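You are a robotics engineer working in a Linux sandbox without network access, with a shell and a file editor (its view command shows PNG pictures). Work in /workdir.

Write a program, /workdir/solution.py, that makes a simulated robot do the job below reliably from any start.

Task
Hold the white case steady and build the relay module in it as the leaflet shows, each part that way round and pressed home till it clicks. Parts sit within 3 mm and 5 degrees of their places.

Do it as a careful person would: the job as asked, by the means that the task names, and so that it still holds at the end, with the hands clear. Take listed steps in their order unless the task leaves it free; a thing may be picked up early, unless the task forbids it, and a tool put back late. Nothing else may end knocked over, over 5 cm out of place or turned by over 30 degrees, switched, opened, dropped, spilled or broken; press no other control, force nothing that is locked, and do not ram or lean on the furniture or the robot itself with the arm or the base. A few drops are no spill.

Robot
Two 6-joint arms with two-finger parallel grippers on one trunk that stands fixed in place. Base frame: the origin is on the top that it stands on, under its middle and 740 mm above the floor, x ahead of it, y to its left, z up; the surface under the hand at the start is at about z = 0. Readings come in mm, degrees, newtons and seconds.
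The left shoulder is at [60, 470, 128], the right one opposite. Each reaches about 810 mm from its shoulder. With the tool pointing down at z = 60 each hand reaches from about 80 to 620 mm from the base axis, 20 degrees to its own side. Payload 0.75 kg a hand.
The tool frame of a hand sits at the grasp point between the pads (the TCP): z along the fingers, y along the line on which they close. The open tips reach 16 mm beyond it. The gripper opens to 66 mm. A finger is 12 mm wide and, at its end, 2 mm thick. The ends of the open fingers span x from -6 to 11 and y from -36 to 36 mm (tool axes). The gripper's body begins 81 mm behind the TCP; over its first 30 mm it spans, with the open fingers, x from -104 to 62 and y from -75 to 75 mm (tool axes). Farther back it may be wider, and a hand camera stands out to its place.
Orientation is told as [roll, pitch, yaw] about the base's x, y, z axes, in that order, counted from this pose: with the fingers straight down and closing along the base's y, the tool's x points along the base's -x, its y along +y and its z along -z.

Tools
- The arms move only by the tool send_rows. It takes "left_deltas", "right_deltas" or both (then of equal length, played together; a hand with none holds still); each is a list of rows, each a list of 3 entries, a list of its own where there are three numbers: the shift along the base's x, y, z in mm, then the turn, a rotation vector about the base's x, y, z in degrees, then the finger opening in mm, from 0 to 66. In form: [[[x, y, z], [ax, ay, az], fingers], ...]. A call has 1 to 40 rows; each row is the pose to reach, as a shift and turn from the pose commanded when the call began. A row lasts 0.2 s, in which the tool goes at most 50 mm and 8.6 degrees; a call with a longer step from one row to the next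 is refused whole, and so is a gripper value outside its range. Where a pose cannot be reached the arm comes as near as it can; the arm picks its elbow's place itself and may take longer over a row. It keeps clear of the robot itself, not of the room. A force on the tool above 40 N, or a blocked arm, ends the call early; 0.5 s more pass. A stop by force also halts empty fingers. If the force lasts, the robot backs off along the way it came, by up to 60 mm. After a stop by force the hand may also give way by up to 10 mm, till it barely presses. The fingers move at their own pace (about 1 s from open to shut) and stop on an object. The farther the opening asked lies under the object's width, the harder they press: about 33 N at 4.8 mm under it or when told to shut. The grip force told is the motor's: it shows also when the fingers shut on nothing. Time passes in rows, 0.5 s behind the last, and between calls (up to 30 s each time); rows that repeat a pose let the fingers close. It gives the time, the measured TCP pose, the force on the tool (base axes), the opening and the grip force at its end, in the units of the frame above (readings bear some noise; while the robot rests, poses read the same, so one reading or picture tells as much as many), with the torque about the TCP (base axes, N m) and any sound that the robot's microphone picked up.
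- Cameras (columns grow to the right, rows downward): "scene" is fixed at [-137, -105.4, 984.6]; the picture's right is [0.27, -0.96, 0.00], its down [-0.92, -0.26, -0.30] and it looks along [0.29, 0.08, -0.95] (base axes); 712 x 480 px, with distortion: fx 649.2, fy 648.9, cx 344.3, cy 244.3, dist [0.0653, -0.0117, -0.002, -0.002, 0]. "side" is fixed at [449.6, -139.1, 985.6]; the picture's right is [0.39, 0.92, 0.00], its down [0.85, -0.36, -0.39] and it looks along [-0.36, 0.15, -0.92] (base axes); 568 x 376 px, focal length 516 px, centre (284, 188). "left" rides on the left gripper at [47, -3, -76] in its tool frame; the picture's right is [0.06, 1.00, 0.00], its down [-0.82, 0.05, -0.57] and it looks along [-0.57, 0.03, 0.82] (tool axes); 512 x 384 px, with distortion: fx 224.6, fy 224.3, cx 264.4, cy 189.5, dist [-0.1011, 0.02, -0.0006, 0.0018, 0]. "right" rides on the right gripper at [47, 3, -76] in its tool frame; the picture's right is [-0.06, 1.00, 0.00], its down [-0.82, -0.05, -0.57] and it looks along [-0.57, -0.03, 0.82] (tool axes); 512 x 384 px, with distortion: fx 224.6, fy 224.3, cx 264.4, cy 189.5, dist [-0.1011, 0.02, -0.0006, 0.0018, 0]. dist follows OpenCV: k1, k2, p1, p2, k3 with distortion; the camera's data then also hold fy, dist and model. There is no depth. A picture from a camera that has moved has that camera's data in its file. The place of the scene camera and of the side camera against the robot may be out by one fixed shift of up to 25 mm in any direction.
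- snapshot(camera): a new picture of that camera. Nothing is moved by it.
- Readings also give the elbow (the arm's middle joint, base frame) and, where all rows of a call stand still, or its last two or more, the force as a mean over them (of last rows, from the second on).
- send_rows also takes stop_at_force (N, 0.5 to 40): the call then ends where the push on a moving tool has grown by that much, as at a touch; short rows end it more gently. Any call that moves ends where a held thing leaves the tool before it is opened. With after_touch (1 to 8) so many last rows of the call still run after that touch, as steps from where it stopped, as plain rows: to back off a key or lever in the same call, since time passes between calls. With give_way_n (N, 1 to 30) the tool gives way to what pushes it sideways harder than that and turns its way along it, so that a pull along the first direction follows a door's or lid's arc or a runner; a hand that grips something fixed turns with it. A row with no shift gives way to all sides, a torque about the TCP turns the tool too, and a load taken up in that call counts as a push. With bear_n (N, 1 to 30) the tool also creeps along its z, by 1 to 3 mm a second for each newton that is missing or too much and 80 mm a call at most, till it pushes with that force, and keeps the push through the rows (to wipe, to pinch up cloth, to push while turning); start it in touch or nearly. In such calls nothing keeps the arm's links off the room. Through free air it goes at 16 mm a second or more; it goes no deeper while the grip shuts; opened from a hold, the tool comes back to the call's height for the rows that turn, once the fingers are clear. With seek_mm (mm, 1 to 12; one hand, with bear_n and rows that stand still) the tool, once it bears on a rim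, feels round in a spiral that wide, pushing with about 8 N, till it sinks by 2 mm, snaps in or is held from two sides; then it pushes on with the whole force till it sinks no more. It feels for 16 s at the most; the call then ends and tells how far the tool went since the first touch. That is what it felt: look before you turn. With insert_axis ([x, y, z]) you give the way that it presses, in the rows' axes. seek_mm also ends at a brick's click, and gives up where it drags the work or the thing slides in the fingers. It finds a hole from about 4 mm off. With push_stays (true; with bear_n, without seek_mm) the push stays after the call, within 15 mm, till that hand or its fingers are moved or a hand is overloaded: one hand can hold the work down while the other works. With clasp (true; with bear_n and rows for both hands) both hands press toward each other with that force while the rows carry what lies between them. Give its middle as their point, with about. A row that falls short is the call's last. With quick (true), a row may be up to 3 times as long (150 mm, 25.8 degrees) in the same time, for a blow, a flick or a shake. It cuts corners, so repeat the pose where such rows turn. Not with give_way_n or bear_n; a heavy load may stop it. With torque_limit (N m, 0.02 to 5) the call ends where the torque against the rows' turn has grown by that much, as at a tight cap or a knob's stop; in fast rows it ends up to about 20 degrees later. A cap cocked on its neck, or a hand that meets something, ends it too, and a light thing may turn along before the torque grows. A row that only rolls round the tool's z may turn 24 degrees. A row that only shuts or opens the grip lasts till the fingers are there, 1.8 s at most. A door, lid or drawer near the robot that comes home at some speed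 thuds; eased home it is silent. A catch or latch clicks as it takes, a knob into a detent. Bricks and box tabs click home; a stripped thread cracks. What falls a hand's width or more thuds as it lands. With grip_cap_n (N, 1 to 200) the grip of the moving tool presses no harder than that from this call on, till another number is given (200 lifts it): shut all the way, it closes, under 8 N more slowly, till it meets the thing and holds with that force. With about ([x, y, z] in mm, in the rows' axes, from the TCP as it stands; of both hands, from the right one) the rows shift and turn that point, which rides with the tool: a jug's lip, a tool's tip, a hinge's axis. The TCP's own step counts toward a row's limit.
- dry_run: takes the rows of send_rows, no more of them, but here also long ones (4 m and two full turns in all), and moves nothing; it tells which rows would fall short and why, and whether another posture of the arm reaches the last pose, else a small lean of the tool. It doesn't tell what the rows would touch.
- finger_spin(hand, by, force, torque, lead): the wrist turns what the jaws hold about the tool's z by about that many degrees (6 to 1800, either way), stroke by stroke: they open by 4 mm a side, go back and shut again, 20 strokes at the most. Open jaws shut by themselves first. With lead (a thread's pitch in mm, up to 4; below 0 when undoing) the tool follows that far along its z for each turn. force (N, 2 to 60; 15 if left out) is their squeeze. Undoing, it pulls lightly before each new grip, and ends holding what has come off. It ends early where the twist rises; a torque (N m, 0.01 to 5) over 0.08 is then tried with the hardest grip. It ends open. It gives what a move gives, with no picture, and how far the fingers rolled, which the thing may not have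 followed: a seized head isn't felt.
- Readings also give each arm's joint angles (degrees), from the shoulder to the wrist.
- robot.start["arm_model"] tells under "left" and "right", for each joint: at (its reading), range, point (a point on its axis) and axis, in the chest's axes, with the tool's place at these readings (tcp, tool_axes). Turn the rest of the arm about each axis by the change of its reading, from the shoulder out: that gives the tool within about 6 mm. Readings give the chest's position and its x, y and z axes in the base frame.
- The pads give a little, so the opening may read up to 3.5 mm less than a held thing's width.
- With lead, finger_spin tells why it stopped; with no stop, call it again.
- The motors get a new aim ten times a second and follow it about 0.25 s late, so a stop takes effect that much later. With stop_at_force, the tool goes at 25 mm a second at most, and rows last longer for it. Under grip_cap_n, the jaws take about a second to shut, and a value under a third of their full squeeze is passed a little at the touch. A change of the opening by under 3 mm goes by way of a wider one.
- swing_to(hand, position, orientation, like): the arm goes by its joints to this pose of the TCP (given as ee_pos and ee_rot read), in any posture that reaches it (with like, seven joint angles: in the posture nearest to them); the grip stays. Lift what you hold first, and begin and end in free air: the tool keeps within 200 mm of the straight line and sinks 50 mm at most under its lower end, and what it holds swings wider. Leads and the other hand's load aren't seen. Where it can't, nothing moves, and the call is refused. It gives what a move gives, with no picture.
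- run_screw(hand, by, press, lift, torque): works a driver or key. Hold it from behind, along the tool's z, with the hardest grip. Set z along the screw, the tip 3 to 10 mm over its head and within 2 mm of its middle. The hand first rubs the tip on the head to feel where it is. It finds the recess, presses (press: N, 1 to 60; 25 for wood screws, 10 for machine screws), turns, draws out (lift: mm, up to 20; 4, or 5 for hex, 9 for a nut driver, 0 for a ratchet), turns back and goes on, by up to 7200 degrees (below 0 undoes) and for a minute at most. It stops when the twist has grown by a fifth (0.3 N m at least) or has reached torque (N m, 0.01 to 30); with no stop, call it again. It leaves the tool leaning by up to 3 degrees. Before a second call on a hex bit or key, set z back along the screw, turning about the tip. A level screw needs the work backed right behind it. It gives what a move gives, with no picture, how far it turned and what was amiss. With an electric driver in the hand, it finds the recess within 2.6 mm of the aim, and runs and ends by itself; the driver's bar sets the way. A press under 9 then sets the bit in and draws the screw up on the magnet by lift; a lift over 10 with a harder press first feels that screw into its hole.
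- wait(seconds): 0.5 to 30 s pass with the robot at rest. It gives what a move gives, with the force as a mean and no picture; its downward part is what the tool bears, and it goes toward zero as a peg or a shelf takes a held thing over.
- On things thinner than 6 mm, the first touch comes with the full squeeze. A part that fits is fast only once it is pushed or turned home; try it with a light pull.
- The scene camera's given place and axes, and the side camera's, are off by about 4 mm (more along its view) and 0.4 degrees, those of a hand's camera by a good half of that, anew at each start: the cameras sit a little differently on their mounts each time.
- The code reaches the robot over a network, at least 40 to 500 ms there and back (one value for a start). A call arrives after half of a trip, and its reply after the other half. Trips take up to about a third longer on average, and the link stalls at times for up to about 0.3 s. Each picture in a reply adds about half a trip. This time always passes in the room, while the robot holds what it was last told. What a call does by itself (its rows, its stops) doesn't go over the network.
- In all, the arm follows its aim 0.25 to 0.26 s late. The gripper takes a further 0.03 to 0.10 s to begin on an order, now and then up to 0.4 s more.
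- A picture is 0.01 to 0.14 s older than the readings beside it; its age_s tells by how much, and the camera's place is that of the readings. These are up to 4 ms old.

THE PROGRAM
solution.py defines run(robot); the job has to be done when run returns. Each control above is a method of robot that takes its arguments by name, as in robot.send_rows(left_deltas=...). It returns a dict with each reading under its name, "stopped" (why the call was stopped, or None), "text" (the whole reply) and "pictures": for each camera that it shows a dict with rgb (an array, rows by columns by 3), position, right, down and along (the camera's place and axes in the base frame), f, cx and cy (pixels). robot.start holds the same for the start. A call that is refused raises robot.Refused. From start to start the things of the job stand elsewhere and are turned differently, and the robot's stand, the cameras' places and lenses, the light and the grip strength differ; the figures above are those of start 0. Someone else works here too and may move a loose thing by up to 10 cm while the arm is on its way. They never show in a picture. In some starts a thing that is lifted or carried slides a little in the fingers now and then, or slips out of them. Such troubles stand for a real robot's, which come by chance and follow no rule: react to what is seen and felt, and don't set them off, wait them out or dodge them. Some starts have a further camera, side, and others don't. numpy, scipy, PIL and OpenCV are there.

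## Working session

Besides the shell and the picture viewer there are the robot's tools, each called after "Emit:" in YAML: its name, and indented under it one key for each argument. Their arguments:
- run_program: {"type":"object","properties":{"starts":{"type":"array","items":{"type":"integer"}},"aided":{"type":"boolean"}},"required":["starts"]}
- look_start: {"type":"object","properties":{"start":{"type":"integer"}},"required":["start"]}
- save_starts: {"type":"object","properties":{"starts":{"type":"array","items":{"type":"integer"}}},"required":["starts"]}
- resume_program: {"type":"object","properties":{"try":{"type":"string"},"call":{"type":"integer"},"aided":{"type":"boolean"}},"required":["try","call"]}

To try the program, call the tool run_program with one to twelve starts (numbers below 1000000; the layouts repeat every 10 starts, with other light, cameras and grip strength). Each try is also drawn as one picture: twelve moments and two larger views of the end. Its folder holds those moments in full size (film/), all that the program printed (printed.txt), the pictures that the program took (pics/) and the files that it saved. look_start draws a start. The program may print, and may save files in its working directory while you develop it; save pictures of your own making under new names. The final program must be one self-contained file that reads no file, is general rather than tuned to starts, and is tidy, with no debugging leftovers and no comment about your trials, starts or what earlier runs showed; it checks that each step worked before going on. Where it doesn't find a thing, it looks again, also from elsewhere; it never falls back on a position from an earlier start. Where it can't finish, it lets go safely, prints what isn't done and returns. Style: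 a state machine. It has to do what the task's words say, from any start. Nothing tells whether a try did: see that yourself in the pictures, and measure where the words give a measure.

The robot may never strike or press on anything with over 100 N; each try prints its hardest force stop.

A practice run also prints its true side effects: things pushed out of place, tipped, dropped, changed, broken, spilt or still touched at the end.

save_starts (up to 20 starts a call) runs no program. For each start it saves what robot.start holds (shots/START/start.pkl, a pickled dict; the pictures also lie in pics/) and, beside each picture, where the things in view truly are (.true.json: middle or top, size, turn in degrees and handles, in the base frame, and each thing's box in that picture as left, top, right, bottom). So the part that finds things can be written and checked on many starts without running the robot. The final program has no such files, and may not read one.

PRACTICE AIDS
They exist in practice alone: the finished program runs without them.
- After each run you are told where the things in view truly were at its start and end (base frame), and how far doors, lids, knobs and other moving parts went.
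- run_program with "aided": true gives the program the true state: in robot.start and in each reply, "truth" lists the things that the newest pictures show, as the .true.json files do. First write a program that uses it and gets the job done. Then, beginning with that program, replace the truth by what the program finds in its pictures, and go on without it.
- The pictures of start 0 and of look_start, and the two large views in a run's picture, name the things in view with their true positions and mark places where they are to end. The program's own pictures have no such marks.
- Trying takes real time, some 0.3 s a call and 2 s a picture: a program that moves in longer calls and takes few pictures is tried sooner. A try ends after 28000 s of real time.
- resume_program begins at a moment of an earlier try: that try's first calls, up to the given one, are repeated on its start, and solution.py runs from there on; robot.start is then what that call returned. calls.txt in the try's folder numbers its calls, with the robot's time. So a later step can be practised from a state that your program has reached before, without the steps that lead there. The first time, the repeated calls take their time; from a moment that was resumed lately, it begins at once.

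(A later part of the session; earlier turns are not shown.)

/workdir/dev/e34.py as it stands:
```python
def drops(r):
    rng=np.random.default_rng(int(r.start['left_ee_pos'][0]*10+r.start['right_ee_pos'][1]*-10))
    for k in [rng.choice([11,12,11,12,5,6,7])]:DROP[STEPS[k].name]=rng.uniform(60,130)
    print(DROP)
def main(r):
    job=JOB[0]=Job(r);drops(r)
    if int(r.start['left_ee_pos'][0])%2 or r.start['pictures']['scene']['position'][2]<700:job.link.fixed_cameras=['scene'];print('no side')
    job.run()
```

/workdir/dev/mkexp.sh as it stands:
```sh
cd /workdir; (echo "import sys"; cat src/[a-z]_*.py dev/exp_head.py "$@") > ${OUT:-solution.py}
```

```bash
cd /workdir && cat src/k_job.py
```

```text
# ----------------------------------------------------------------------------
# The job, as a state machine.
# ----------------------------------------------------------------------------

State = Enum('State', 'SURVEY FIND CHOOSE MAKE_ROOM RELAY SET_DOWN STAND_UP HOLD PICK ALIGN PRESS RELEASE RECOVER '
                      'FINISH GIVE_UP END')
TRIES_A_STEP = 10
REPEATS = 10


class Job(Worker):
    """Each state is a method that does its work, checks it, and returns the next state."""

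    def __init__(self, robot):
        super().__init__(robot)
        self.state, self.step, self.plan, self.target = State.SURVEY, STEPS[0], Plan(), None
        self.done, self.pops_before = {}, {}
        self.tries = self.misfits = self.slides = self.relays = self.repeats = self.clicks_before = 0
        self.trouble = self.last_place = None

    def run(self):
        while self.state is not State.END:
            try:
                self.state = getattr(self, 'on_' + self.state.name.lower())()
            except Exception as trouble:  # no fault of any kind may leave the hands on the work
                print(f'{self.state.name}: {trouble}')
                self.tries, self.trouble = self.tries + 1, trouble
                self.spurn(trouble)
                last_resort = State.END if self.state is State.GIVE_UP else State.GIVE_UP
                self.state = last_resort if self.tries > TRIES_A_STEP + 4 else State.RECOVER
        undone = [step.name for step in STEPS if step.name not in self.done]
        undone += ['a part that came loose again'] * self.is_any_loose()
        print('Not done: ' + ', '.join(undone) if undone else 'The module is built.')

    @property
    def part(self):
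        return self.plan.take.thing

    def spurn(self, trouble):
        """Marks the grasps that have led to a trouble, so that the next plan prefers others."""
        if self.state in (State.ALIGN, State.PRESS) and (isinstance(trouble, Blocked) or self.misfits > 1):
            self.spurned += [self.plan.take.grasp, self.plan.hold.grasp]
        elif self.latest and (isinstance(trouble, Blocked) or self.tries > 1):
            self.spurned += [self.latest.grasp]
        self.latest = None

    def has_clicked(self):
        """Whether the part has clicked; a latch that lets go and takes again also clicks."""
        clicks, pops = self.link.clicks - self.clicks_before, self.link.pops - self.pops_before[self.step.name]
        return clicks > pops or (clicks > 0 and self.offset(self.step, self.part)[0] < 3)

    def is_any_loose(self):
        return self.link.clicks - self.link.pops < len(self.done)

    def next_step(self):
        """The leaflet's next step; but first any part within reach that may have come loose since it was pressed."""
        done, pops = STEPS[:len(self.done)], self.link.pops if self.is_any_loose() else 0
        within_reach = list(itertools.dropwhile(lambda step: step.kind != 'hood', done)) or done[::-1]
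        doubtful = [step for step in within_reach if self.pops_before[step.name] < pops]
        if doubtful and self.repeats < REPEATS and not self.loads():
            return doubtful[0]
        return next(iter(STEPS[len(done):]), None)

    def parts_for(self, step):
        """The parts that would do for a step."""
        part = self.done.get(step.name) or self.load(self.arms[step.hand]) or self.things.get(step.name)
        spare = [plug for plug in self.plugs if plug not in self.done.values()]
        return [part] if part else [plug for plug in spare if plug.host] or spare

    def remedy(self, step, parts, score):
        """A state that would make a tight step roomier, and its target; that is None where nothing would help."""
        room = self.room_for([step])
        if room < ENOUGH / (1 + self.slides) and self.slides < 4:
            alike = [other for other in STEPS if other.kind == step.kind and other.name not in self.done]
            if slide := self.roomier_place(alike or [step]) or self.roomier_place([step]):
                return State.MAKE_ROOM, slide
        if room <= (2 + self.relays) * score or parts[0].host is self.case:
            return None, None
        relay = self.handier_place(step, parts, score) if self.relays < 4 else None
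        score, parts = (relay[0].score, [relay[0].thing]) if relay else (score, parts)
        if step.kind == 'plug' and score < ENOUGH / 2 and self.slides < 6:
            for slide in filter(None, (self.way_clear(plug) for plug in parts if plug.host is None)):
                if slide[1].score > 2 * score:
                    return State.MAKE_ROOM, slide
        return State.RELAY, relay

    def follow_case(self):
        """The case's berth is where it stood at first, or where someone else has put it since."""
        here = self.case.pose().copy()
        if self.berth is None or (self.last_place is not None and norm((here - self.last_place)[:2, 3]) > 25):
            self.berth = here
        self.last_place = here

    def clear_hands(self):
        for arm in sorted(self.arms.values(), key=lambda arm: arm is self.holder):
            if arm is self.holder:
                self.free_case()
            self.rest(arm)

    def on_survey(self):
        for arm in self.arms.values():
            self.rest(arm)
            self.calibrate(arm)
        return State.FIND

    def on_find(self):
        """Finds whatever has no known place."""
        self.clear_hands()
        views = self.overviews()
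        if self.things['leaflet'].place is None:
            self.find_leaflet(views)
        for kind in dict.fromkeys(thing.kind for thing in self.lost()):
            self.find([thing for thing in self.lost() if thing.kind == kind], views)
        board, rails = self.things['board'], self.things['rails']
        if rails.place is None:
            rails.put(None, above(board.pose(), -board.floor))
        return State.CHOOSE

    def on_choose(self):
        if self.tries > TRIES_A_STEP:
            return State.FINISH
        if self.lost():
            return State.FIND
        if self.toppled():
            return State.SET_DOWN if self.loads() else State.STAND_UP
        step = self.step = self.next_step()
        if step is None:
            return State.FINISH
        if step.is_sideways:
            self.clear_hands()
        self.follow_case()
        parts = self.parts_for(step)
        self.plan = self.best_plan(step, parts)
        is_badly_held = self.misfits > 2 or self.plan.score < ENOUGH / 3
        if any(is_badly_held or part.host.hand != step.hand for part in self.loads()):
            return State.SET_DOWN
        if self.plan.score < ENOUGH and not isinstance(parts[0].host, Arm):
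            remedy, self.target = self.remedy(step, parts, self.plan.score)
            if self.target:
                return remedy
        if self.plan.take:
            return State.HOLD
        if step.name in self.done:
            self.pops_before[step.name] = self.link.pops
        self.case.astray, parts[0].root().astray = self.tries % 3 == 1, self.tries % 3 == 1 and not self.loads()
        raise Trouble(f'there is no room to put the {step.name} in')

    def on_make_room(self):
        place, hold = self.target
        self.clear_hands()
        self.slides += 1
        self.grasp(hold)
        self.last_place = None
        self.draw(hold, place)
        return State.CHOOSE

    def on_relay(self):
        pick, host, place = self.target
        self.clear_hands()
        self.pick(pick)
        self.relays += 1
        self.lay(pick.thing, host, place)
        return State.CHOOSE

    def on_set_down(self):
        """Lays a part that is badly held on the table, to take it afresh."""
        self.clear_hands()
        for part in self.loads():
            self.lay(part, *self.spare_place(part))
        self.misfits = 0
        return State.CHOOSE

    def on_stand_up(self):
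        """Takes a toppled part one move nearer to standing on the table, and then looks how it lies."""
        self.clear_hands()
        part = self.toppled()[0]
        pick, place = self.righting(part)
        self.pick(pick)
        self.lay(part, None, place)
        part.fall()
        self.tries += 1
        return State.CHOOSE

    def on_hold(self):
        if self.plan.hold is not self.hold:
            self.clear_hands()
            self.hold_case(self.plan.hold)
        return State.PICK

    def on_pick(self):
        step, part = self.step, self.part
        self.clicks_before, self.pops_before[step.name] = self.link.clicks, self.link.pops
        self.repeats += step.name in self.done
        if part.host is self.case:
            self.grasp(self.plan.take)
            part.put(self.arms[step.hand], inverse(self.arms[step.hand].pose) @ part.pose(self.arms[step.hand]))
            return State.PRESS
        if not isinstance(part.host, Arm):
            if step.hides_case:
                self.preview(step, self.plan.take.grasp)
            self.pick(self.plan.take)
        return State.ALIGN

    def on_align(self):
        self.line_up(self.step, self.part)
        return State.PRESS

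    def on_press(self):
        step, part = self.step, self.part
        (self.press_sideways if step.is_sideways else self.press_down)(step, part, self.has_clicked)
        if self.has_clicked() or step.name in self.done:
            return State.RELEASE
        if step.is_sideways and self.offset(step, part)[0] < 1.6 and self.is_near_home(step, part, 2.5):
            self.link.clicks += 1  # a click that falls between two calls is not heard
            return State.RELEASE
        self.misfits += 1
        raise Trouble(f'the {part.name} did not click home')

    def on_release(self):
        step, part, arm, is_new = self.step, self.part, self.part.host, self.step.name not in self.done
        part.put(self.case, step.home)
        self.done[step.name] = part
        self.tries = self.misfits = self.slides = self.relays = 0
        self.spurned = []
        self.let_go(arm, GRIPS[step.kind])
        if not self.looks_seated(arm, step, part) and is_new:
            print(f'the {part.name} does not seem to sit right')
            self.pops_before[step.name] = -1
        return State.CHOOSE

    def on_recover(self):
        """Takes stock after a trouble: what is still held, and what has to be looked for."""
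        self.link.call('wait', seconds=1)
        for arm in self.arms.values():
            part = self.load(arm)
            if part and arm.gap < part.held_by.width / 2:
                if self.is_near_home(self.step, part, 3):
                    part.put(self.case, self.step.short_of_home(self.offset(self.step, part)[0]))
                else:
                    part.fall()
            elif part and self.done.get(self.step.name) is part:
                return State.RELEASE
        for arm in self.arms.values():
            if arm is not self.holder:
                self.retreat(arm, self.step)
        if self.hold and (self.times_spurned(self.hold.grasp) or not self.hold.grip.is_met_by(self.holder.gap)):
            self.clear_hands()
        if isinstance(self.trouble, Missing):
            thing = self.trouble.thing
            (thing.root() if self.tries % 2 or thing.host is self.case else thing).astray = True
        return State.CHOOSE

    def on_finish(self):
        if self.loads():
            return State.SET_DOWN
        self.clear_hands()
        if self.berth is None or self.case in self.lost() or not self.is_astray(self.case.pose()) or self.slides > 9:
            return State.END
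        self.target = self.way_back()
        return State.MAKE_ROOM if self.target else State.END

    def on_give_up(self):
        """Lowers what a hand still holds until it touches, and takes both hands clear, as far as they will go."""
        for arm in self.arms.values():
            with suppress(Trouble):
                if self.load(arm):
                    arm.aim_at(above(arm.aim, -arm.pose[2, 3]), stop_at_force=10, free=False)
                    self.load(arm).fall()
            with suppress(Trouble):
                arm.grip(min(arm.gap + 14, OPEN))
                self.leave(arm, STANDOFF)
                self.rest(arm)
        return State.END


def run(robot):
    Job(robot).run()
```

```bash
cd /workdir && cat src/h_job.py
```

```text
# ----------------------------------------------------------------------------
# The bench: what is where, how the arms get about, and how things are found.
# ----------------------------------------------------------------------------

OTHER = {'left': 'right', 'right': 'left'}
REST_POSES = {'left': pointing((285, 300, 215), -45), 'right': pointing((230, -290, 230), 45)}
LOOKOUT = shift(45, 0, -150)
SCAN = [np.array([x, y], float) for x in (190, 60, -60, 300) for y in (0, -150, 170, -300, 310)]
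TABLE, BEHIND = ((150, 0), (260, 420)), ((450, 0), (170, 220))  # middle and reach of a search
# How far off a guess may be: in mm and degrees, and in pixels.
WIDE = ([4, 4, 6, 2.5, 2.5, 2], 22)
NEAR = ([3, 3, 3, 1.5, 1.5, 1.5], 14)
STEADY = ([1.5, 1.5, 1.5, 0.2, 0.2, 0.5], 9)
CLOSE = ([1.2, 1.2, 1.2, 0.7, 0.7, 0.7], 7)
JUST_TAKEN = ([0.6, 0.3, 0.8, 0.3, 0.6, 0.3], 6)
HELD_STILL = ([0.15, 0.1, 0.15, 0.1, 0.2, 0.1], 4)
HELD_LOOSE = ([3, 0.2, 5, 0.3, 6, 0.3], 22)
ALL_YAWS = np.arange(0, 360, 12.0)
LOOKALIKES = {'plug': (90, 180, 270), 'orange': (), 'blue': (), 'converter': (), 'fuse': ()}
GOOD_FIT, CLEAR_FIT, GOOD_FIND, GOOD_GLIMPSE = 0.5, 0.62, 0.42, 0.5
SURE_FIND = {'plug': 0.58, 'hood': 0.62, 'tray': 0.5}


class Missing(Trouble):
    """A thing is not where it should be."""

    def __init__(self, thing):
        super().__init__(f'the {thing.name} is not where it was')
        self.thing = thing


class Moved(Trouble):
    """A thing was found near where it should be."""

    def __init__(self, thing):
        super().__init__(f'the {thing.name} has moved')
        self.thing = thing


class Bench:
    def __init__(self, robot):
        self.link = Link(robot)
        self.arms = self.link.arms
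        self.chart = Chart(self.arms)
        self.things = {kind: Thing(kind, kind) for kind in ('tray', 'case', 'board', 'hood', 'leaflet', 'rails')}
        self.case, self.tray = self.things['case'], self.things['tray']
        for name, (x, y) in TRAY_PLACES.items():
            self.things[name] = Thing(name, name.split()[0], shift(x, y, 5), self.tray)
        self.plugs = [Thing(f'plug {k + 1}', 'plug') for k in range(4)]
        self.things.update({plug.name: plug for plug in self.plugs})
        self.hold = self.berth = None

    @property
    def holder(self):
        return self.hold and self.arms[self.hold.hand]

    def lost(self):
        return [thing for thing in self.things.values()
                if (thing.place is None or thing.astray) and thing.kind not in ('leaflet', 'rails')]

    def toppled(self):
        return [thing for thing in self.things.values() if thing.face]

    def known(self):
        return [thing for thing in self.things.values() if thing.root().place is not None]

    def load(self, arm):
        return next((thing for thing in self.things.values() if thing.host is arm), None)

    def loads(self):
        return [thing for thing in self.things.values() if isinstance(thing.host, Arm)]

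    def group(self, thing):
        """The shapes of a thing and of all that sits in it, with their places in its frame."""
        parts = [part for part in self.things.values() if part.host is thing]
        return [(thing.shape, np.eye(4))] + [(part.shape, part.place) for part in parts]

    # -- getting about ---------------------------------------------------------

    def load_balls(self, arm):
        return self.load(arm).balls() if self.load(arm) else NO_BALLS

    def boxes(self, without=()):
        return [box for thing in self.known() if thing not in without and not isinstance(thing.host, Arm)
                for box in thing.boxes()]

    def room(self, arm, opening=None):
        other = self.arms[OTHER[arm.hand]]
        others = arm_balls(other.hand, other.joints, np.r_[hand_balls(other.gap), self.load_balls(other)])
        return Room(arm.hand, hand_balls(max(arm.gap, opening or 0)), self.boxes(), others + [0, 0, 0, ARM_GAP],
                    self.load_balls(arm))

    def try_to_go(self, arm, pose):
        """Takes the hand to a pose in free air, if there is a free way; an empty hand opens."""
        goal, opening = reachable(arm.hand, pose), None if self.load(arm) else OPEN
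        path = None if goal is None else self.room(arm, opening).route(arm.joints, goal)
        if path is not None:
            arm.travel(path, opening)
        return path is not None

    def go(self, arm, pose):
        if not self.try_to_go(arm, pose):
            raise Blocked(f'no free way for the {arm.hand} arm')

    def rest(self, arm):
        if norm(step_between(arm.pose, REST_POSES[arm.hand])) > 30:
            self.go(arm, REST_POSES[arm.hand])

    def leave(self, arm, height):
        """Takes the hand up; where something is in the way there, to wherever it has more room."""
        room = self.room(arm)
        upward = postures_for(arm.hand, [above(arm.pose, rise) for rise in np.arange(6, height, 6)], arm.joints)
        gaps = room.clearance([arm.joints, *upward])
        if gaps.min() > min(gaps[0], 12) - 2:
            arm.rise(height)
        elif len(path := room.way_out(arm.joints)) > 1:
            arm.follow(spaced(path), speed=10)

    def lookout(self, arm, point, spin):
        """A roomy pose, with the wrist spun by about so much, from which the hand's camera sees a point on the table."""
        room, best = self.room(arm, None if self.load(arm) else OPEN), (-np.inf, None)
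        for yaw, pitch in itertools.product(range(-180, 180, 20), (10, -10, -25)):
            pose = pointing((*point, 10), yaw, pitch) @ LOOKOUT
            joints = reachable(arm.hand, pose)
            if joints is not None and joints[4] > 20:
                gap = room.clearance(joints)[0]
                score = min(gap, 50) - 0.15 * abs(abs(joints[5]) - spin) - 0.03 * norm(joints - arm.joints) + 0.3 * pitch
                best = max(best, (score if gap > 20 else -np.inf, pose), key=lambda pair: pair[0])
        return best[1]

    # -- looking ---------------------------------------------------------------

    def snapshot(self, camera):
        return View(self.link.call('snapshot', camera=camera)['pictures'][camera])

    def overviews(self):
        """A new view from each fixed camera."""
        views = {camera: self.snapshot(camera) for camera in self.link.fixed_cameras}
        for camera, view in views.items():
            view.eye = Eye(self.chart, camera, view.given)
        return list(views.values())

    def look(self, arm):
        view = self.snapshot(arm.hand)
        view.eye = Eye(self.chart, arm.hand, view.given, arm)
        view.fingers = [(shape, inverse(arm.mount)) for shape in finger_shapes(arm.gap)]
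        return view

    def calibrate(self, arm):
        """Finds how the hand's camera sits against the open fingers."""
        view = self.snapshot(arm.hand)
        arm.given_mount = inverse(arm.read_pose) @ view.given
        tips, roots = finger_shapes(arm.gap)
        guess = inverse(arm.given_mount)
        found = fit(view, [(tips, np.eye(4))], guess, [2, 2, 3, 0.25, 0.25, 0.25], [(roots, guess)],
                    pivot=arm.given_mount, reach=14)
        arm.mount = inverse(found.pose) if found.support > 0.7 else arm.given_mount
        return found.support > 0.7

    def measure(self, view, thing, level, guess=None):
        """Fits a thing near where it is expected."""
        camera, arm, (doubt, reach) = inverse(view.pose), view.eye.arm, level
        others = [(other.shape, camera @ other.pose(arm)) for other in self.known()
                  if thing not in (other, other.host) and other.shape and other.kind != 'leaflet']
        guess = camera @ (thing.pose(arm) if guess is None else guess)
        pivot = inverse(thing.place) @ PAD if isinstance(thing.host, Arm) else None
        found = fit(view, self.group(thing), guess, doubt, others, pivot, camera[:3, 2], reach, level is HELD_LOOSE)
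        if reach > 10 and pivot is None:
            found = fit(view, self.group(thing), found.pose, CLOSE[0], others, up=camera[:3, 2], reach=CLOSE[1])
        found.seen = view.pose @ found.pose
        return found

    def colours(self, view):
        if view.colours is None:
            loads = [(load.shape, inverse(view.pose) @ load.pose()) for load in self.loads()]
            balls = [arm_balls(arm.hand, arm.joints, hand_balls(arm.gap))
                     for arm in self.arms.values() if arm is not view.eye.arm]
            view.colours = Colours(view, loads, np.concatenate([POST_BALLS, *balls]))
        return view.colours

    def rate(self, view, thing, guess):
        """Fits a thing near a guess, and tells how well edges and colours bear that out."""
        found = self.measure(view, thing, WIDE, guess)
        pattern = pattern_of(self.group(thing), inverse(found.pose)[:3, 3], -thing.floor, 400)
        (match,), (found.in_sight,) = self.colours(view).scores(pattern, found.pose)
        found.quality = min(found.support, 1.2) * match
        return found

    def rate_all_ways(self, view, thing, guess):
        """The best fit among the ways round in which a thing looks much alike."""
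        best = self.rate(view, thing, guess)
        for _ in range(2 if best.quality > 0.2 else 0):
            level = upright(*best.seen[:2, 3], guess[2, 3], yaw_of(best.seen)) if thing.kind == 'plug' else best.seen
            rivals = [self.rate(view, thing, level @ turn(z=angle)) for angle in LOOKALIKES.get(thing.kind, (180,))]
            best, second = sorted([best, *rivals, Fit(None)], key=lambda one: -one.quality)[:2]
            best.lead = best.quality - second.quality
            if not any(best is rival for rival in rivals):
                break
        return best

    def is_taken(self, thing, pose):
        """Whether another thing is known to lie there."""
        centre = np.r_[apply(pose, [*thing.shape.middle[:2], 6]), 0.0]
        boxes = [box for other in self.known() if other.root() is not thing and other.kind != 'rails'
                 and not isinstance(other.host, Arm) for box in other.boxes()]
        return box_gaps(centre[None], boxes)[0] < 6

    def search(self, view, thing, middle, reach, yaws=ALL_YAWS, count=3):
        """The likeliest places of a thing that lies on the table, the best first."""
        guesses = candidates(self.colours(view), self.group(thing), shift(z=thing.floor), middle, reach, yaws, count)
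        guesses = [(score, pose) for score, pose in guesses if not self.is_taken(thing, pose)]
        rate = self.rate_all_ways if yaws is ALL_YAWS else self.rate
        found = [rate(view, thing, pose) for score, pose in guesses if score > max(0.5, guesses[0][0] - 0.25)]
        return sorted(found, key=lambda one: -one.quality)

    def note(self, view, thing, found, charted=True):
        """Takes a fit for true."""
        arm = view.eye.arm
        if isinstance(thing.host, Arm):
            thing.place = arm.mount @ found.pose
        elif thing.host:
            thing.place = inverse(thing.host.pose(arm)) @ view.pose @ found.pose
        else:
            sighting = Sighting(view, found.pose)
            if charted:
                self.chart.add(thing, sighting)
            if arm:
                thing.seen[arm] = sighting

    def search_near(self, view, thing):
        pose = thing.pose()
        yaws = ALL_YAWS if thing.is_upright_plug else yaw_of(pose) + np.arange(-24, 25, 8)
        return self.search(view, thing, pose[:2, 3], 40, yaws, 2)

    def track(self, view, thing, level, enough=GOOD_FIT):
        """Follows a thing that should be very near where it was last seen; farther off, where it fits badly there."""
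        found = [self.measure(view, thing, level)]
        if found[0].support < enough:
            found += [self.measure(view, thing, WIDE)]
        if found[-1].support < enough and not thing.host:
            found += [one for one in self.search_near(view, thing) if one.quality > GOOD_FIND]
        best = max(found, key=lambda one: one.support)
        if best.support < GOOD_FIT:
            raise Missing(thing)
        self.note(view, thing, best, charted=False)

    def watch(self, view, part, level=HELD_STILL, enough=0.55):
        """Follows a held part, which can only slide and tip between the pads."""
        found, slid = self.measure(view, part, level), False
        if found.support < enough:
            loose = self.measure(view, part, HELD_LOOSE)
            slid = loose.support > max(found.support + 0.18, GOOD_FIT)
            found = loose if slid else found
        if slid or level is not HELD_STILL:
            self.note(view, part, found)
        return found

    def spot(self, view, thing):
        """Finds a thing again that should lie about where it was."""
        found = [(self.rate_all_ways if thing.is_upright_plug else self.rate)(view, thing, thing.pose())]
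        if found[0].quality < CLEAR_FIT:
            found += self.search_near(view, thing)
        best = max(found, key=lambda one: one.quality)
        if best.quality < (0.6 if best.support > 0.65 else 1) * GOOD_FIND:
            raise Missing(thing)
        self.note(view, thing, best)

    def look_at(self, point, spin):
        """A view of a point from the nearer free hand that can get there."""
        nearer_first = sorted(self.arms.values(), key=lambda arm: norm(shoulder(arm.hand)[:2] - point))
        for arm in sorted(nearer_first, key=lambda arm: bool(self.load(arm))):
            pose = self.lookout(arm, point, spin)
            if pose is not None and self.try_to_go(arm, pose):
                return self.look(arm)
        return None

    def look_round(self, things, point):
        """Looks round a point for things of one kind, and again from another side at a find that is in doubt."""
        things, kind = list(things), things[0].kind
        for spin in (0, 90):
            view, doubtful = self.look_at(point, spin), []
            for found in self.search(view, things[0], point, 130, count=5 + len(things)) if view else []:
                if things and found.quality > 0.35 and not self.is_taken(things[0], found.seen):
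                    is_clear = found.in_sight > 0.55 and (found.lead > 0.08 or kind == 'plug')
                    if is_clear and found.quality > SURE_FIND.get(kind, GOOD_FIND):
                        self.note(view, things.pop(0), found)
                    else:
                        doubtful.append(found)
            if not things or not doubtful:
                return
            point = doubtful[0].seen[:2, 3]

    def stray_colours(self, view, part):
        """The colours of a view for a part that may lie anywhere; the display is told by its screen."""
        main = NAMES.index('screen') if part.kind == 'display' else part.shape.colours[0]
        bodies = [(thing.shape, inverse(view.pose) @ thing.pose(view.eye.arm)) for thing in self.known() if thing.shape]
        return self.colours(view).for_stray(FAMILY[main], bodies)

    def glimpses(self, view, part, middle, reach):
        """Scores and points where a part's colours show that may have toppled, the best first."""
        colours, level, faces = self.stray_colours(view, part), np.eye(4), (0,) if part.kind == 'display' else (0, 1)
        found = [(score, pose[:2, 3]) for face in faces for score, pose
                 in candidates(colours, [(lying(part.kind, face), level)], level, [*middle, 6], reach, ALL_YAWS[::2], 2)]
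        return sorted(found, key=lambda pair: -pair[0])

    def ground_at(self, point, overhang=0.0):
        """What a part that fell on a point lies on, and how high."""
        for base in (self.tray, self.things['hood'], self.case):
            if base in self.known() and not isinstance(base.host, Arm):
                level = base.pose()[2, 3]
                if box_gaps(np.array([[*point, level + 7, 0]]), base.boxes())[0] < overhang:
                    return self.things['board'] if base is self.case else base, level + base.shape.high[2]
        return None, 0.0

    def rate_lying(self, view, part, face, guess):
        part.face = face
        found = self.rate(view, part, guess)
        found.face = face
        if part.kind == 'plug' and is_wrong_side_up(view, found.pose @ resting(SHAPES['plug'], FACES[face])):
            found.quality *= 0.7
        return found

    def ways_of_lying(self, view, part, point):
        """The likeliest ways in which a part lies near a point, on any of its faces."""
        view.colours, level, found = self.stray_colours(view, part), np.eye(4), []
        middle = [*point, self.ground_at(point)[1]]
        for face in range(len(FACES)):
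            for _, pose in candidates(view.colours, [(lying(part.kind, face), level)], level, middle, 24, ALL_YAWS, 1):
                found += [self.rate_lying(view, part, face, pose @ turn(z=angle)) for angle in (0, 90, 180, 270)]
        return sorted(found, key=lambda one: -one.quality)[:5]

    def hunt(self, parts, point):
        """Looks round a point for a part that may have toppled, and then right at it from two sides."""
        part, view, views, ways = parts[0], self.look_at(point, 0), [], []
        score, point = next(iter(self.glimpses(view, part, point, 130) if view else []), (0, None))
        for spin in (90, 0) if score > GOOD_GLIMPSE else ():
            view = self.look_at(point, spin)
            if found := view and self.ways_of_lying(view, part, point):
                views, ways, point = views + [view], ways + found, found[0].seen[:2, 3]
        rated = [[self.rate_lying(view, part, way.face, way.seen) for view in views] for way in ways]
        fits = max(rated, key=lambda fits: sum(one.quality for one in fits), default=[])
        if sum(one.quality for one in fits) > 2 * GOOD_FIND:
            best, view = max(zip(fits, views), key=lambda pair: pair[0].quality)
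            part.face, (part.host, height) = best.face, self.ground_at(best.seen[:2, 3], best.seen[2, 3])
            self.note(view, part, best)
            if part.host:
                part.place = inverse(part.host.pose()) @ upright(*part.pose()[:2, 3], height, yaw_of(part.pose()))

    def find(self, things, views):
        """Finds things of one kind by a hand's camera: where the fixed cameras suggest, else all over the table."""
        points = [(0.5, thing.pose()[:2, 3]) for thing in things if thing.place is not None]
        may_topple, hints = any(thing.may_topple for thing in things), []
        for thing in things:
            thing.put(None, None)
        for view in views:
            if may_topple:
                points += self.glimpses(view, things[0], *TABLE)[:2]
            else:
                hints += [(found, view) for found in self.search(view, things[0], *TABLE, count=3 + len(things))]
        points += [(found.quality, found.seen[:2, 3]) for found, _ in hints] + [(0.25, spot) for spot in SCAN]
        tried = []
        for point in [point for quality, point in sorted(points, key=lambda pair: -pair[0]) if quality >= 0.25]:
            left = [thing for thing in things if thing.place is None]
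            covered = tried + [thing.pose()[:2, 3] for thing in things if thing not in left]
            if left and all(norm(point - other) > 35 for other in covered):
                tried.append(point)
                (self.hunt if may_topple else self.look_round)(left, point)
        for thing, view in itertools.product(things, views):
            if thing.place is None:
                thing.may_topple |= thing.kind == 'plug'
                raise Trouble(f'the {thing.name} is nowhere to be seen')
            for found in [found for found, source in hints if source is view]:
                error = step_between(thing.pose(), view.pose @ found.pose)
                is_same = norm(error[:2]) < 20 + norm(thing.shape.high) / 2 and norm(error[3:]) < 15
                if is_same and found.quality > GOOD_FIND:
                    self.chart.confirm(thing, Sighting(view, found.pose))
                    break

    def find_leaflet(self, views):
        """The leaflet only has to be kept clear of: where no fixed camera shows it clearly, a rough fit will do."""
        leaflet = self.things['leaflet']

        def best_in(view):
            return next(iter(self.search(view, leaflet, *BEHIND, np.arange(-132, -47, 6.0))), Fit(None))

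        best, view = max(((best_in(view), view) for view in views), key=lambda pair: pair[0].quality)
        if best.quality > CLEAR_FIT:
            return self.note(view, leaflet, best)
        best = max([best] + [best_in(self.look(arm)) for arm in self.arms.values()], key=lambda one: one.quality)
        if best.quality > 0.3:
            leaflet.put(None, upright(*best.seen[:2, 3], 0, yaw_of(best.seen)))
```

```bash
cd /workdir/dev && (time timeout 400 python plan_test.py "[0,3]") 2>&1 | tail -40; cp -r ../src ../old/src_13; cat exp_head.py
```

```text
0 boa 7H H       hoo 14H H ROOMcase [  9. -16. -10.] right 16 fro 8[y90p-6 y0p-54 e73]H Rh16 fro 9[y90p-24 y180p-45 e70]H Rh16 bac 7[y90p-12 y180p-45 e75]H ROOMcase [  0. -33. -10.] right 16 ROOMplug [-38.  53.   0.] right 15 bac 8[y-90p-0 y0p-54 e58]H 17s
3 ROOMcase [  0.   0. -19.] left 16 boa 8H H       hoo 15H H ROOMcase [ 16.  -9. -10.] right 15 fro 7[y90p-30 y0p-50 e46]H Rh13 fro 10[y90p-12 y180p-54 e89]H Rh16 bac 6[y-90p-0 y180p-54 e59]H ROOMplug [34. 56.  0.] right 7 bac 13[y90p-18 y0p-50 e58]H 15s

real	0m32.445s
user	0m32.317s
sys	0m0.084s
import pickle,time,json,glob,traceback,io,os
np.set_printoptions(precision=1,suppress=True,linewidth=200)
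class Rec:
    def __init__(s,r):s.r=r;s.start=r.start;s.log=[];s.Refused=r.Refused;s.notes=[];s.base=0;s.t0=time.time()
    def __getattr__(s,n):
        def f(**k):
            r=getattr(s.r,n)(**k);s.log.append((n,k,{**r,'pictures':{c:{**p,'rgb':cv2.imencode('.png',p['rgb'])[1]} for c,p in r.get('pictures',{}).items()}}))
            if s.said() not in([],['taken']):print('  !',len(s.log),s.said())
            return r
        return f
    def said(s):return [x[:260] for x in s.log[-1][2]['text'].split('\n') if not x.startswith(('left_','right_','t:','chest','left j','right j','stops so','hardest'))]
    def save(s):
        pickle.dump((s.start,s.log),open('log.pkl','wb'));pickle.dump(s.notes,open('notes.pkl','wb'))
def truth_pose(t):return upright(t['centre'][0],t['centre'][1],t['foot_top_z'][0],t['yaw'])
REC=None
def _named():
    N={('shape',k):v for k,v in SHAPES.items()};N.update({('step',s.name):s for s in STEPS});N.update({('grip',k):v for k,v in GRIPS.items()})
    N.update({('state',s.name):s for s in State});N.update({('class',k):v for k,v in globals().items() if isinstance(v,type) and v.__module__==Shape.__module__});N['robot',0]=REC;return N
class Pk(pickle.Pickler):
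    def persistent_id(s,o):return s.ids.get(id(o))
class Unpk(pickle.Unpickler):
    def persistent_load(s,p):return GRIPS['plug'] if 'pin' in p else _named()[tuple(p.split('|')) if p[-1]!='0' or p.startswith('step') else (p.split('|')[0],0)]
def checkpoint(job,tag):
    n=len(REC.log)+REC.base;keep=job.link.reply,job.trouble;job.link.reply=None
    if job.trouble:job.trouble=(type(job.trouble).__name__,getattr(job.trouble,'thing',None))
    p=Pk(open(f'ck_{n}.pkl','wb'),4);p.ids={id(v):f'{k[0]}|{k[1]}' for k,v in _named().items()}
    if not os.path.exists(f'ck_{n}.done'):p.dump(job)
    job.link.reply,job.trouble=keep;print('CK',n,f'({len(REC.log)})',tag,f'{time.time()-REC.t0:.0f}s')
def restore(run,n):
    job=Unpk(open(glob.glob(f'/workdir/runs/{run}*/ck_{n}.pkl')[0],'rb')).load();REC.base=n;job.link.reply=REC.start
    if job.trouble:k,t=job.trouble;job.trouble=globals()[k](t or 'earlier')
    if not isinstance(job.pops_before,dict):job.pops_before={n:0 for n in job.done}
    for k,v in vars(Job(REC)).items():vars(job).setdefault(k,v)
    if isinstance(job.done,list):
        job.done={n:next(t for t in job.things.values() if t.host is job.case and np.allclose(t.place,s.home)) for n,s in zip(job.done,STEPS)};job.step=STEPS[min(len(job.done),13)]
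    for t in job.things.values():vars(t).setdefault('astray',False);vars(t).setdefault('held_by',GRIPS.get(t.kind));vars(t).setdefault('face',0);vars(t).setdefault('may_topple',t.name in TRAY_PLACES);vars(t).setdefault('floor',12. if t.kind=='board' else 0.)
    return job
def tilt_of(pose):return np.degrees(np.arccos(np.clip(pose[2, 2], -1, 1)))
_match=Edges.match
def match(e,o,b):
    r=_match(e,o,b);e.weight=r[1];Fit.last=e;return r
Edges.match=match
_measure=Bench.measure
def measure(job,view,thing,level,guess=None):
    g=thing.pose(view.eye.arm) if guess is None else guess
    f=_measure(job,view,thing,level,guess);e=f.edges=Fit.last if f.count else None
    if VERBOSE>(guess is not None):print('   see',len(REC.log),thing.name,f'sup {f.support:.2f} n {f.count}',to_twist(inverse(g@shift(*thing.shape.middle))@f.seen@shift(*thing.shape.middle)).round(1),f'tilt {tilt_of(f.seen):.1f} z {f.seen[2,3]:.1f}')
    call=max([i for i,x in enumerate(REC.log) if x[0]=='snapshot' and x[1]['camera']==view.eye.source],default=-1)
    if e is not None:REC.notes.append(dict(call=call,name=thing.name,kind=thing.kind,pose=f.pose,guess=inverse(view.pose)@g,held=isinstance(thing.host,Arm),cam=view.given,mount=view.eye.arm and view.eye.arm.mount,given_mount=view.eye.arm and view.eye.arm.given_mount,support=f.support,a=view.project(apply(f.pose,e.points-e.halves*.5)).astype('f2'),b=view.project(apply(f.pose,e.points+e.halves*.5)).astype('f2'),w=e.weight.astype('f2')))
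    return f
Bench.measure=measure
_rate=Bench.rate
def rate(job,view,thing,guess):
    f=_rate(job,view,thing,guess)
    if VERBOSE:print(f'   rate {len(REC.log)} {view.eye.source} {thing.name} q {f.quality:.2f} sup {f.support:.2f} at',f.seen[:3,3].round(0),f'{yaw_of(f.seen):.0f} tilt {tilt_of(f.seen):.1f}')
    return f
Bench.rate=rate
_offset=Worker.offset
def offset(job,step,part):
    o=_offset(job,step,part)
    if VERBOSE:a=part.host;print(f'  offset {len(REC.log)} {o[0]:.1f}',o[1],o[2],'F',a.force,'case',job.case.pose(a)[:3,3],f'{yaw_of(job.case.pose(a)):.1f}',job.holder.force if job.hold else '')
    return o
Worker.offset=offset
def desc(G):
    return f"y{yaw_of(G@FINGERS_DOWN):.0f}p{np.degrees(np.arcsin(G[:3,2]@(turn(z=yaw_of(G@FINGERS_DOWN))[:3,0])))*-1:.0f}" if G is not None else '-'
def _wrap(name):
    f=getattr(Job,name)
    def g(job):
        if name!='on_survey':checkpoint(job,name[3:].upper()+' '+(job.step.name if job.step else ''))
        if STOP(job):return State.END
        out=f(job)
        if name=='on_choose' and job.plan.take:P=job.plan;print(f'  plan {P.score:.0f} take {P.take.score:.0f} {P.take.thing.name} {desc(P.take.grasp)} hold {P.hold.score:.0f} {desc(P.hold.grasp)} x {P.hold.grip.middle}')
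        if name in('on_find','on_finish','on_make_room'):report(job)
        return out
    setattr(Job,name,g)
for _n in [n for n in vars(Job) if n.startswith('on_')]:_wrap(_n)
_spurn=Job.spurn
def spurn(job,t):
    if not isinstance(t,Trouble):print('FAULT '+traceback.format_exc(limit=-4).replace('\n','\n.'))
    _spurn(job,t)
Job.spurn=spurn
STOP=lambda job:False
VERBOSE=1
def from_truth(job,T):
    n=0
    for t in T:
        k=t['name'].split()[-1]
        if k in('case','board','hood','leaflet'):job.things[k].place=truth_pose(t)
        if k=='display':job.tray.place=truth_pose(t)@shift(-67,30,-5)
        if k=='plug':job.plugs[n].place=truth_pose(t);n+=1
    job.things['rails'].place=job.things['board'].place@shift(z=-12)
def report(job):
    print(' chart',job.chart.errors[:12],job.chart.errors[24:],[(t.name,*[round(float(x)) for x in(*t.place[:2,3],yaw_of(t.place))]) for t in job.known() if t.host is None and t.kind!='rails'])
class Tee:
    def __init__(s):s.f=open('trace.txt','w');s.o=sys.stdout
    def write(s,x):
        s.f.write(x);s.f.flush();s.line=getattr(s,'line','')+x
        if s.line.endswith('\n'):
            if not s.line.startswith((' ','CK')) or 'pop' in s.line or ('stopped' in s.line and 'seek' not in s.line and 'sank' not in s.line):s.o.write(s.line)
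            s.line=''
    def flush(s):pass
def main(r):Job(r).run()
def run(robot):
    global REC
    REC=r=Rec(robot);sys.stdout=Tee()
    try:main(r)
    except Exception:print(traceback.format_exc(limit=-4).replace('\n','\n.'))
    finally:print(f'real {time.time()-r.t0:.0f}s cpu {time.process_time():.0f}s');sys.stdout=sys.stdout.o;r.save()
```

```bash
cd /workdir && sh dev/mkexp.sh dev/e31.py dev/e34.py && python -m py_compile solution.py
```

```text
(no output)
```

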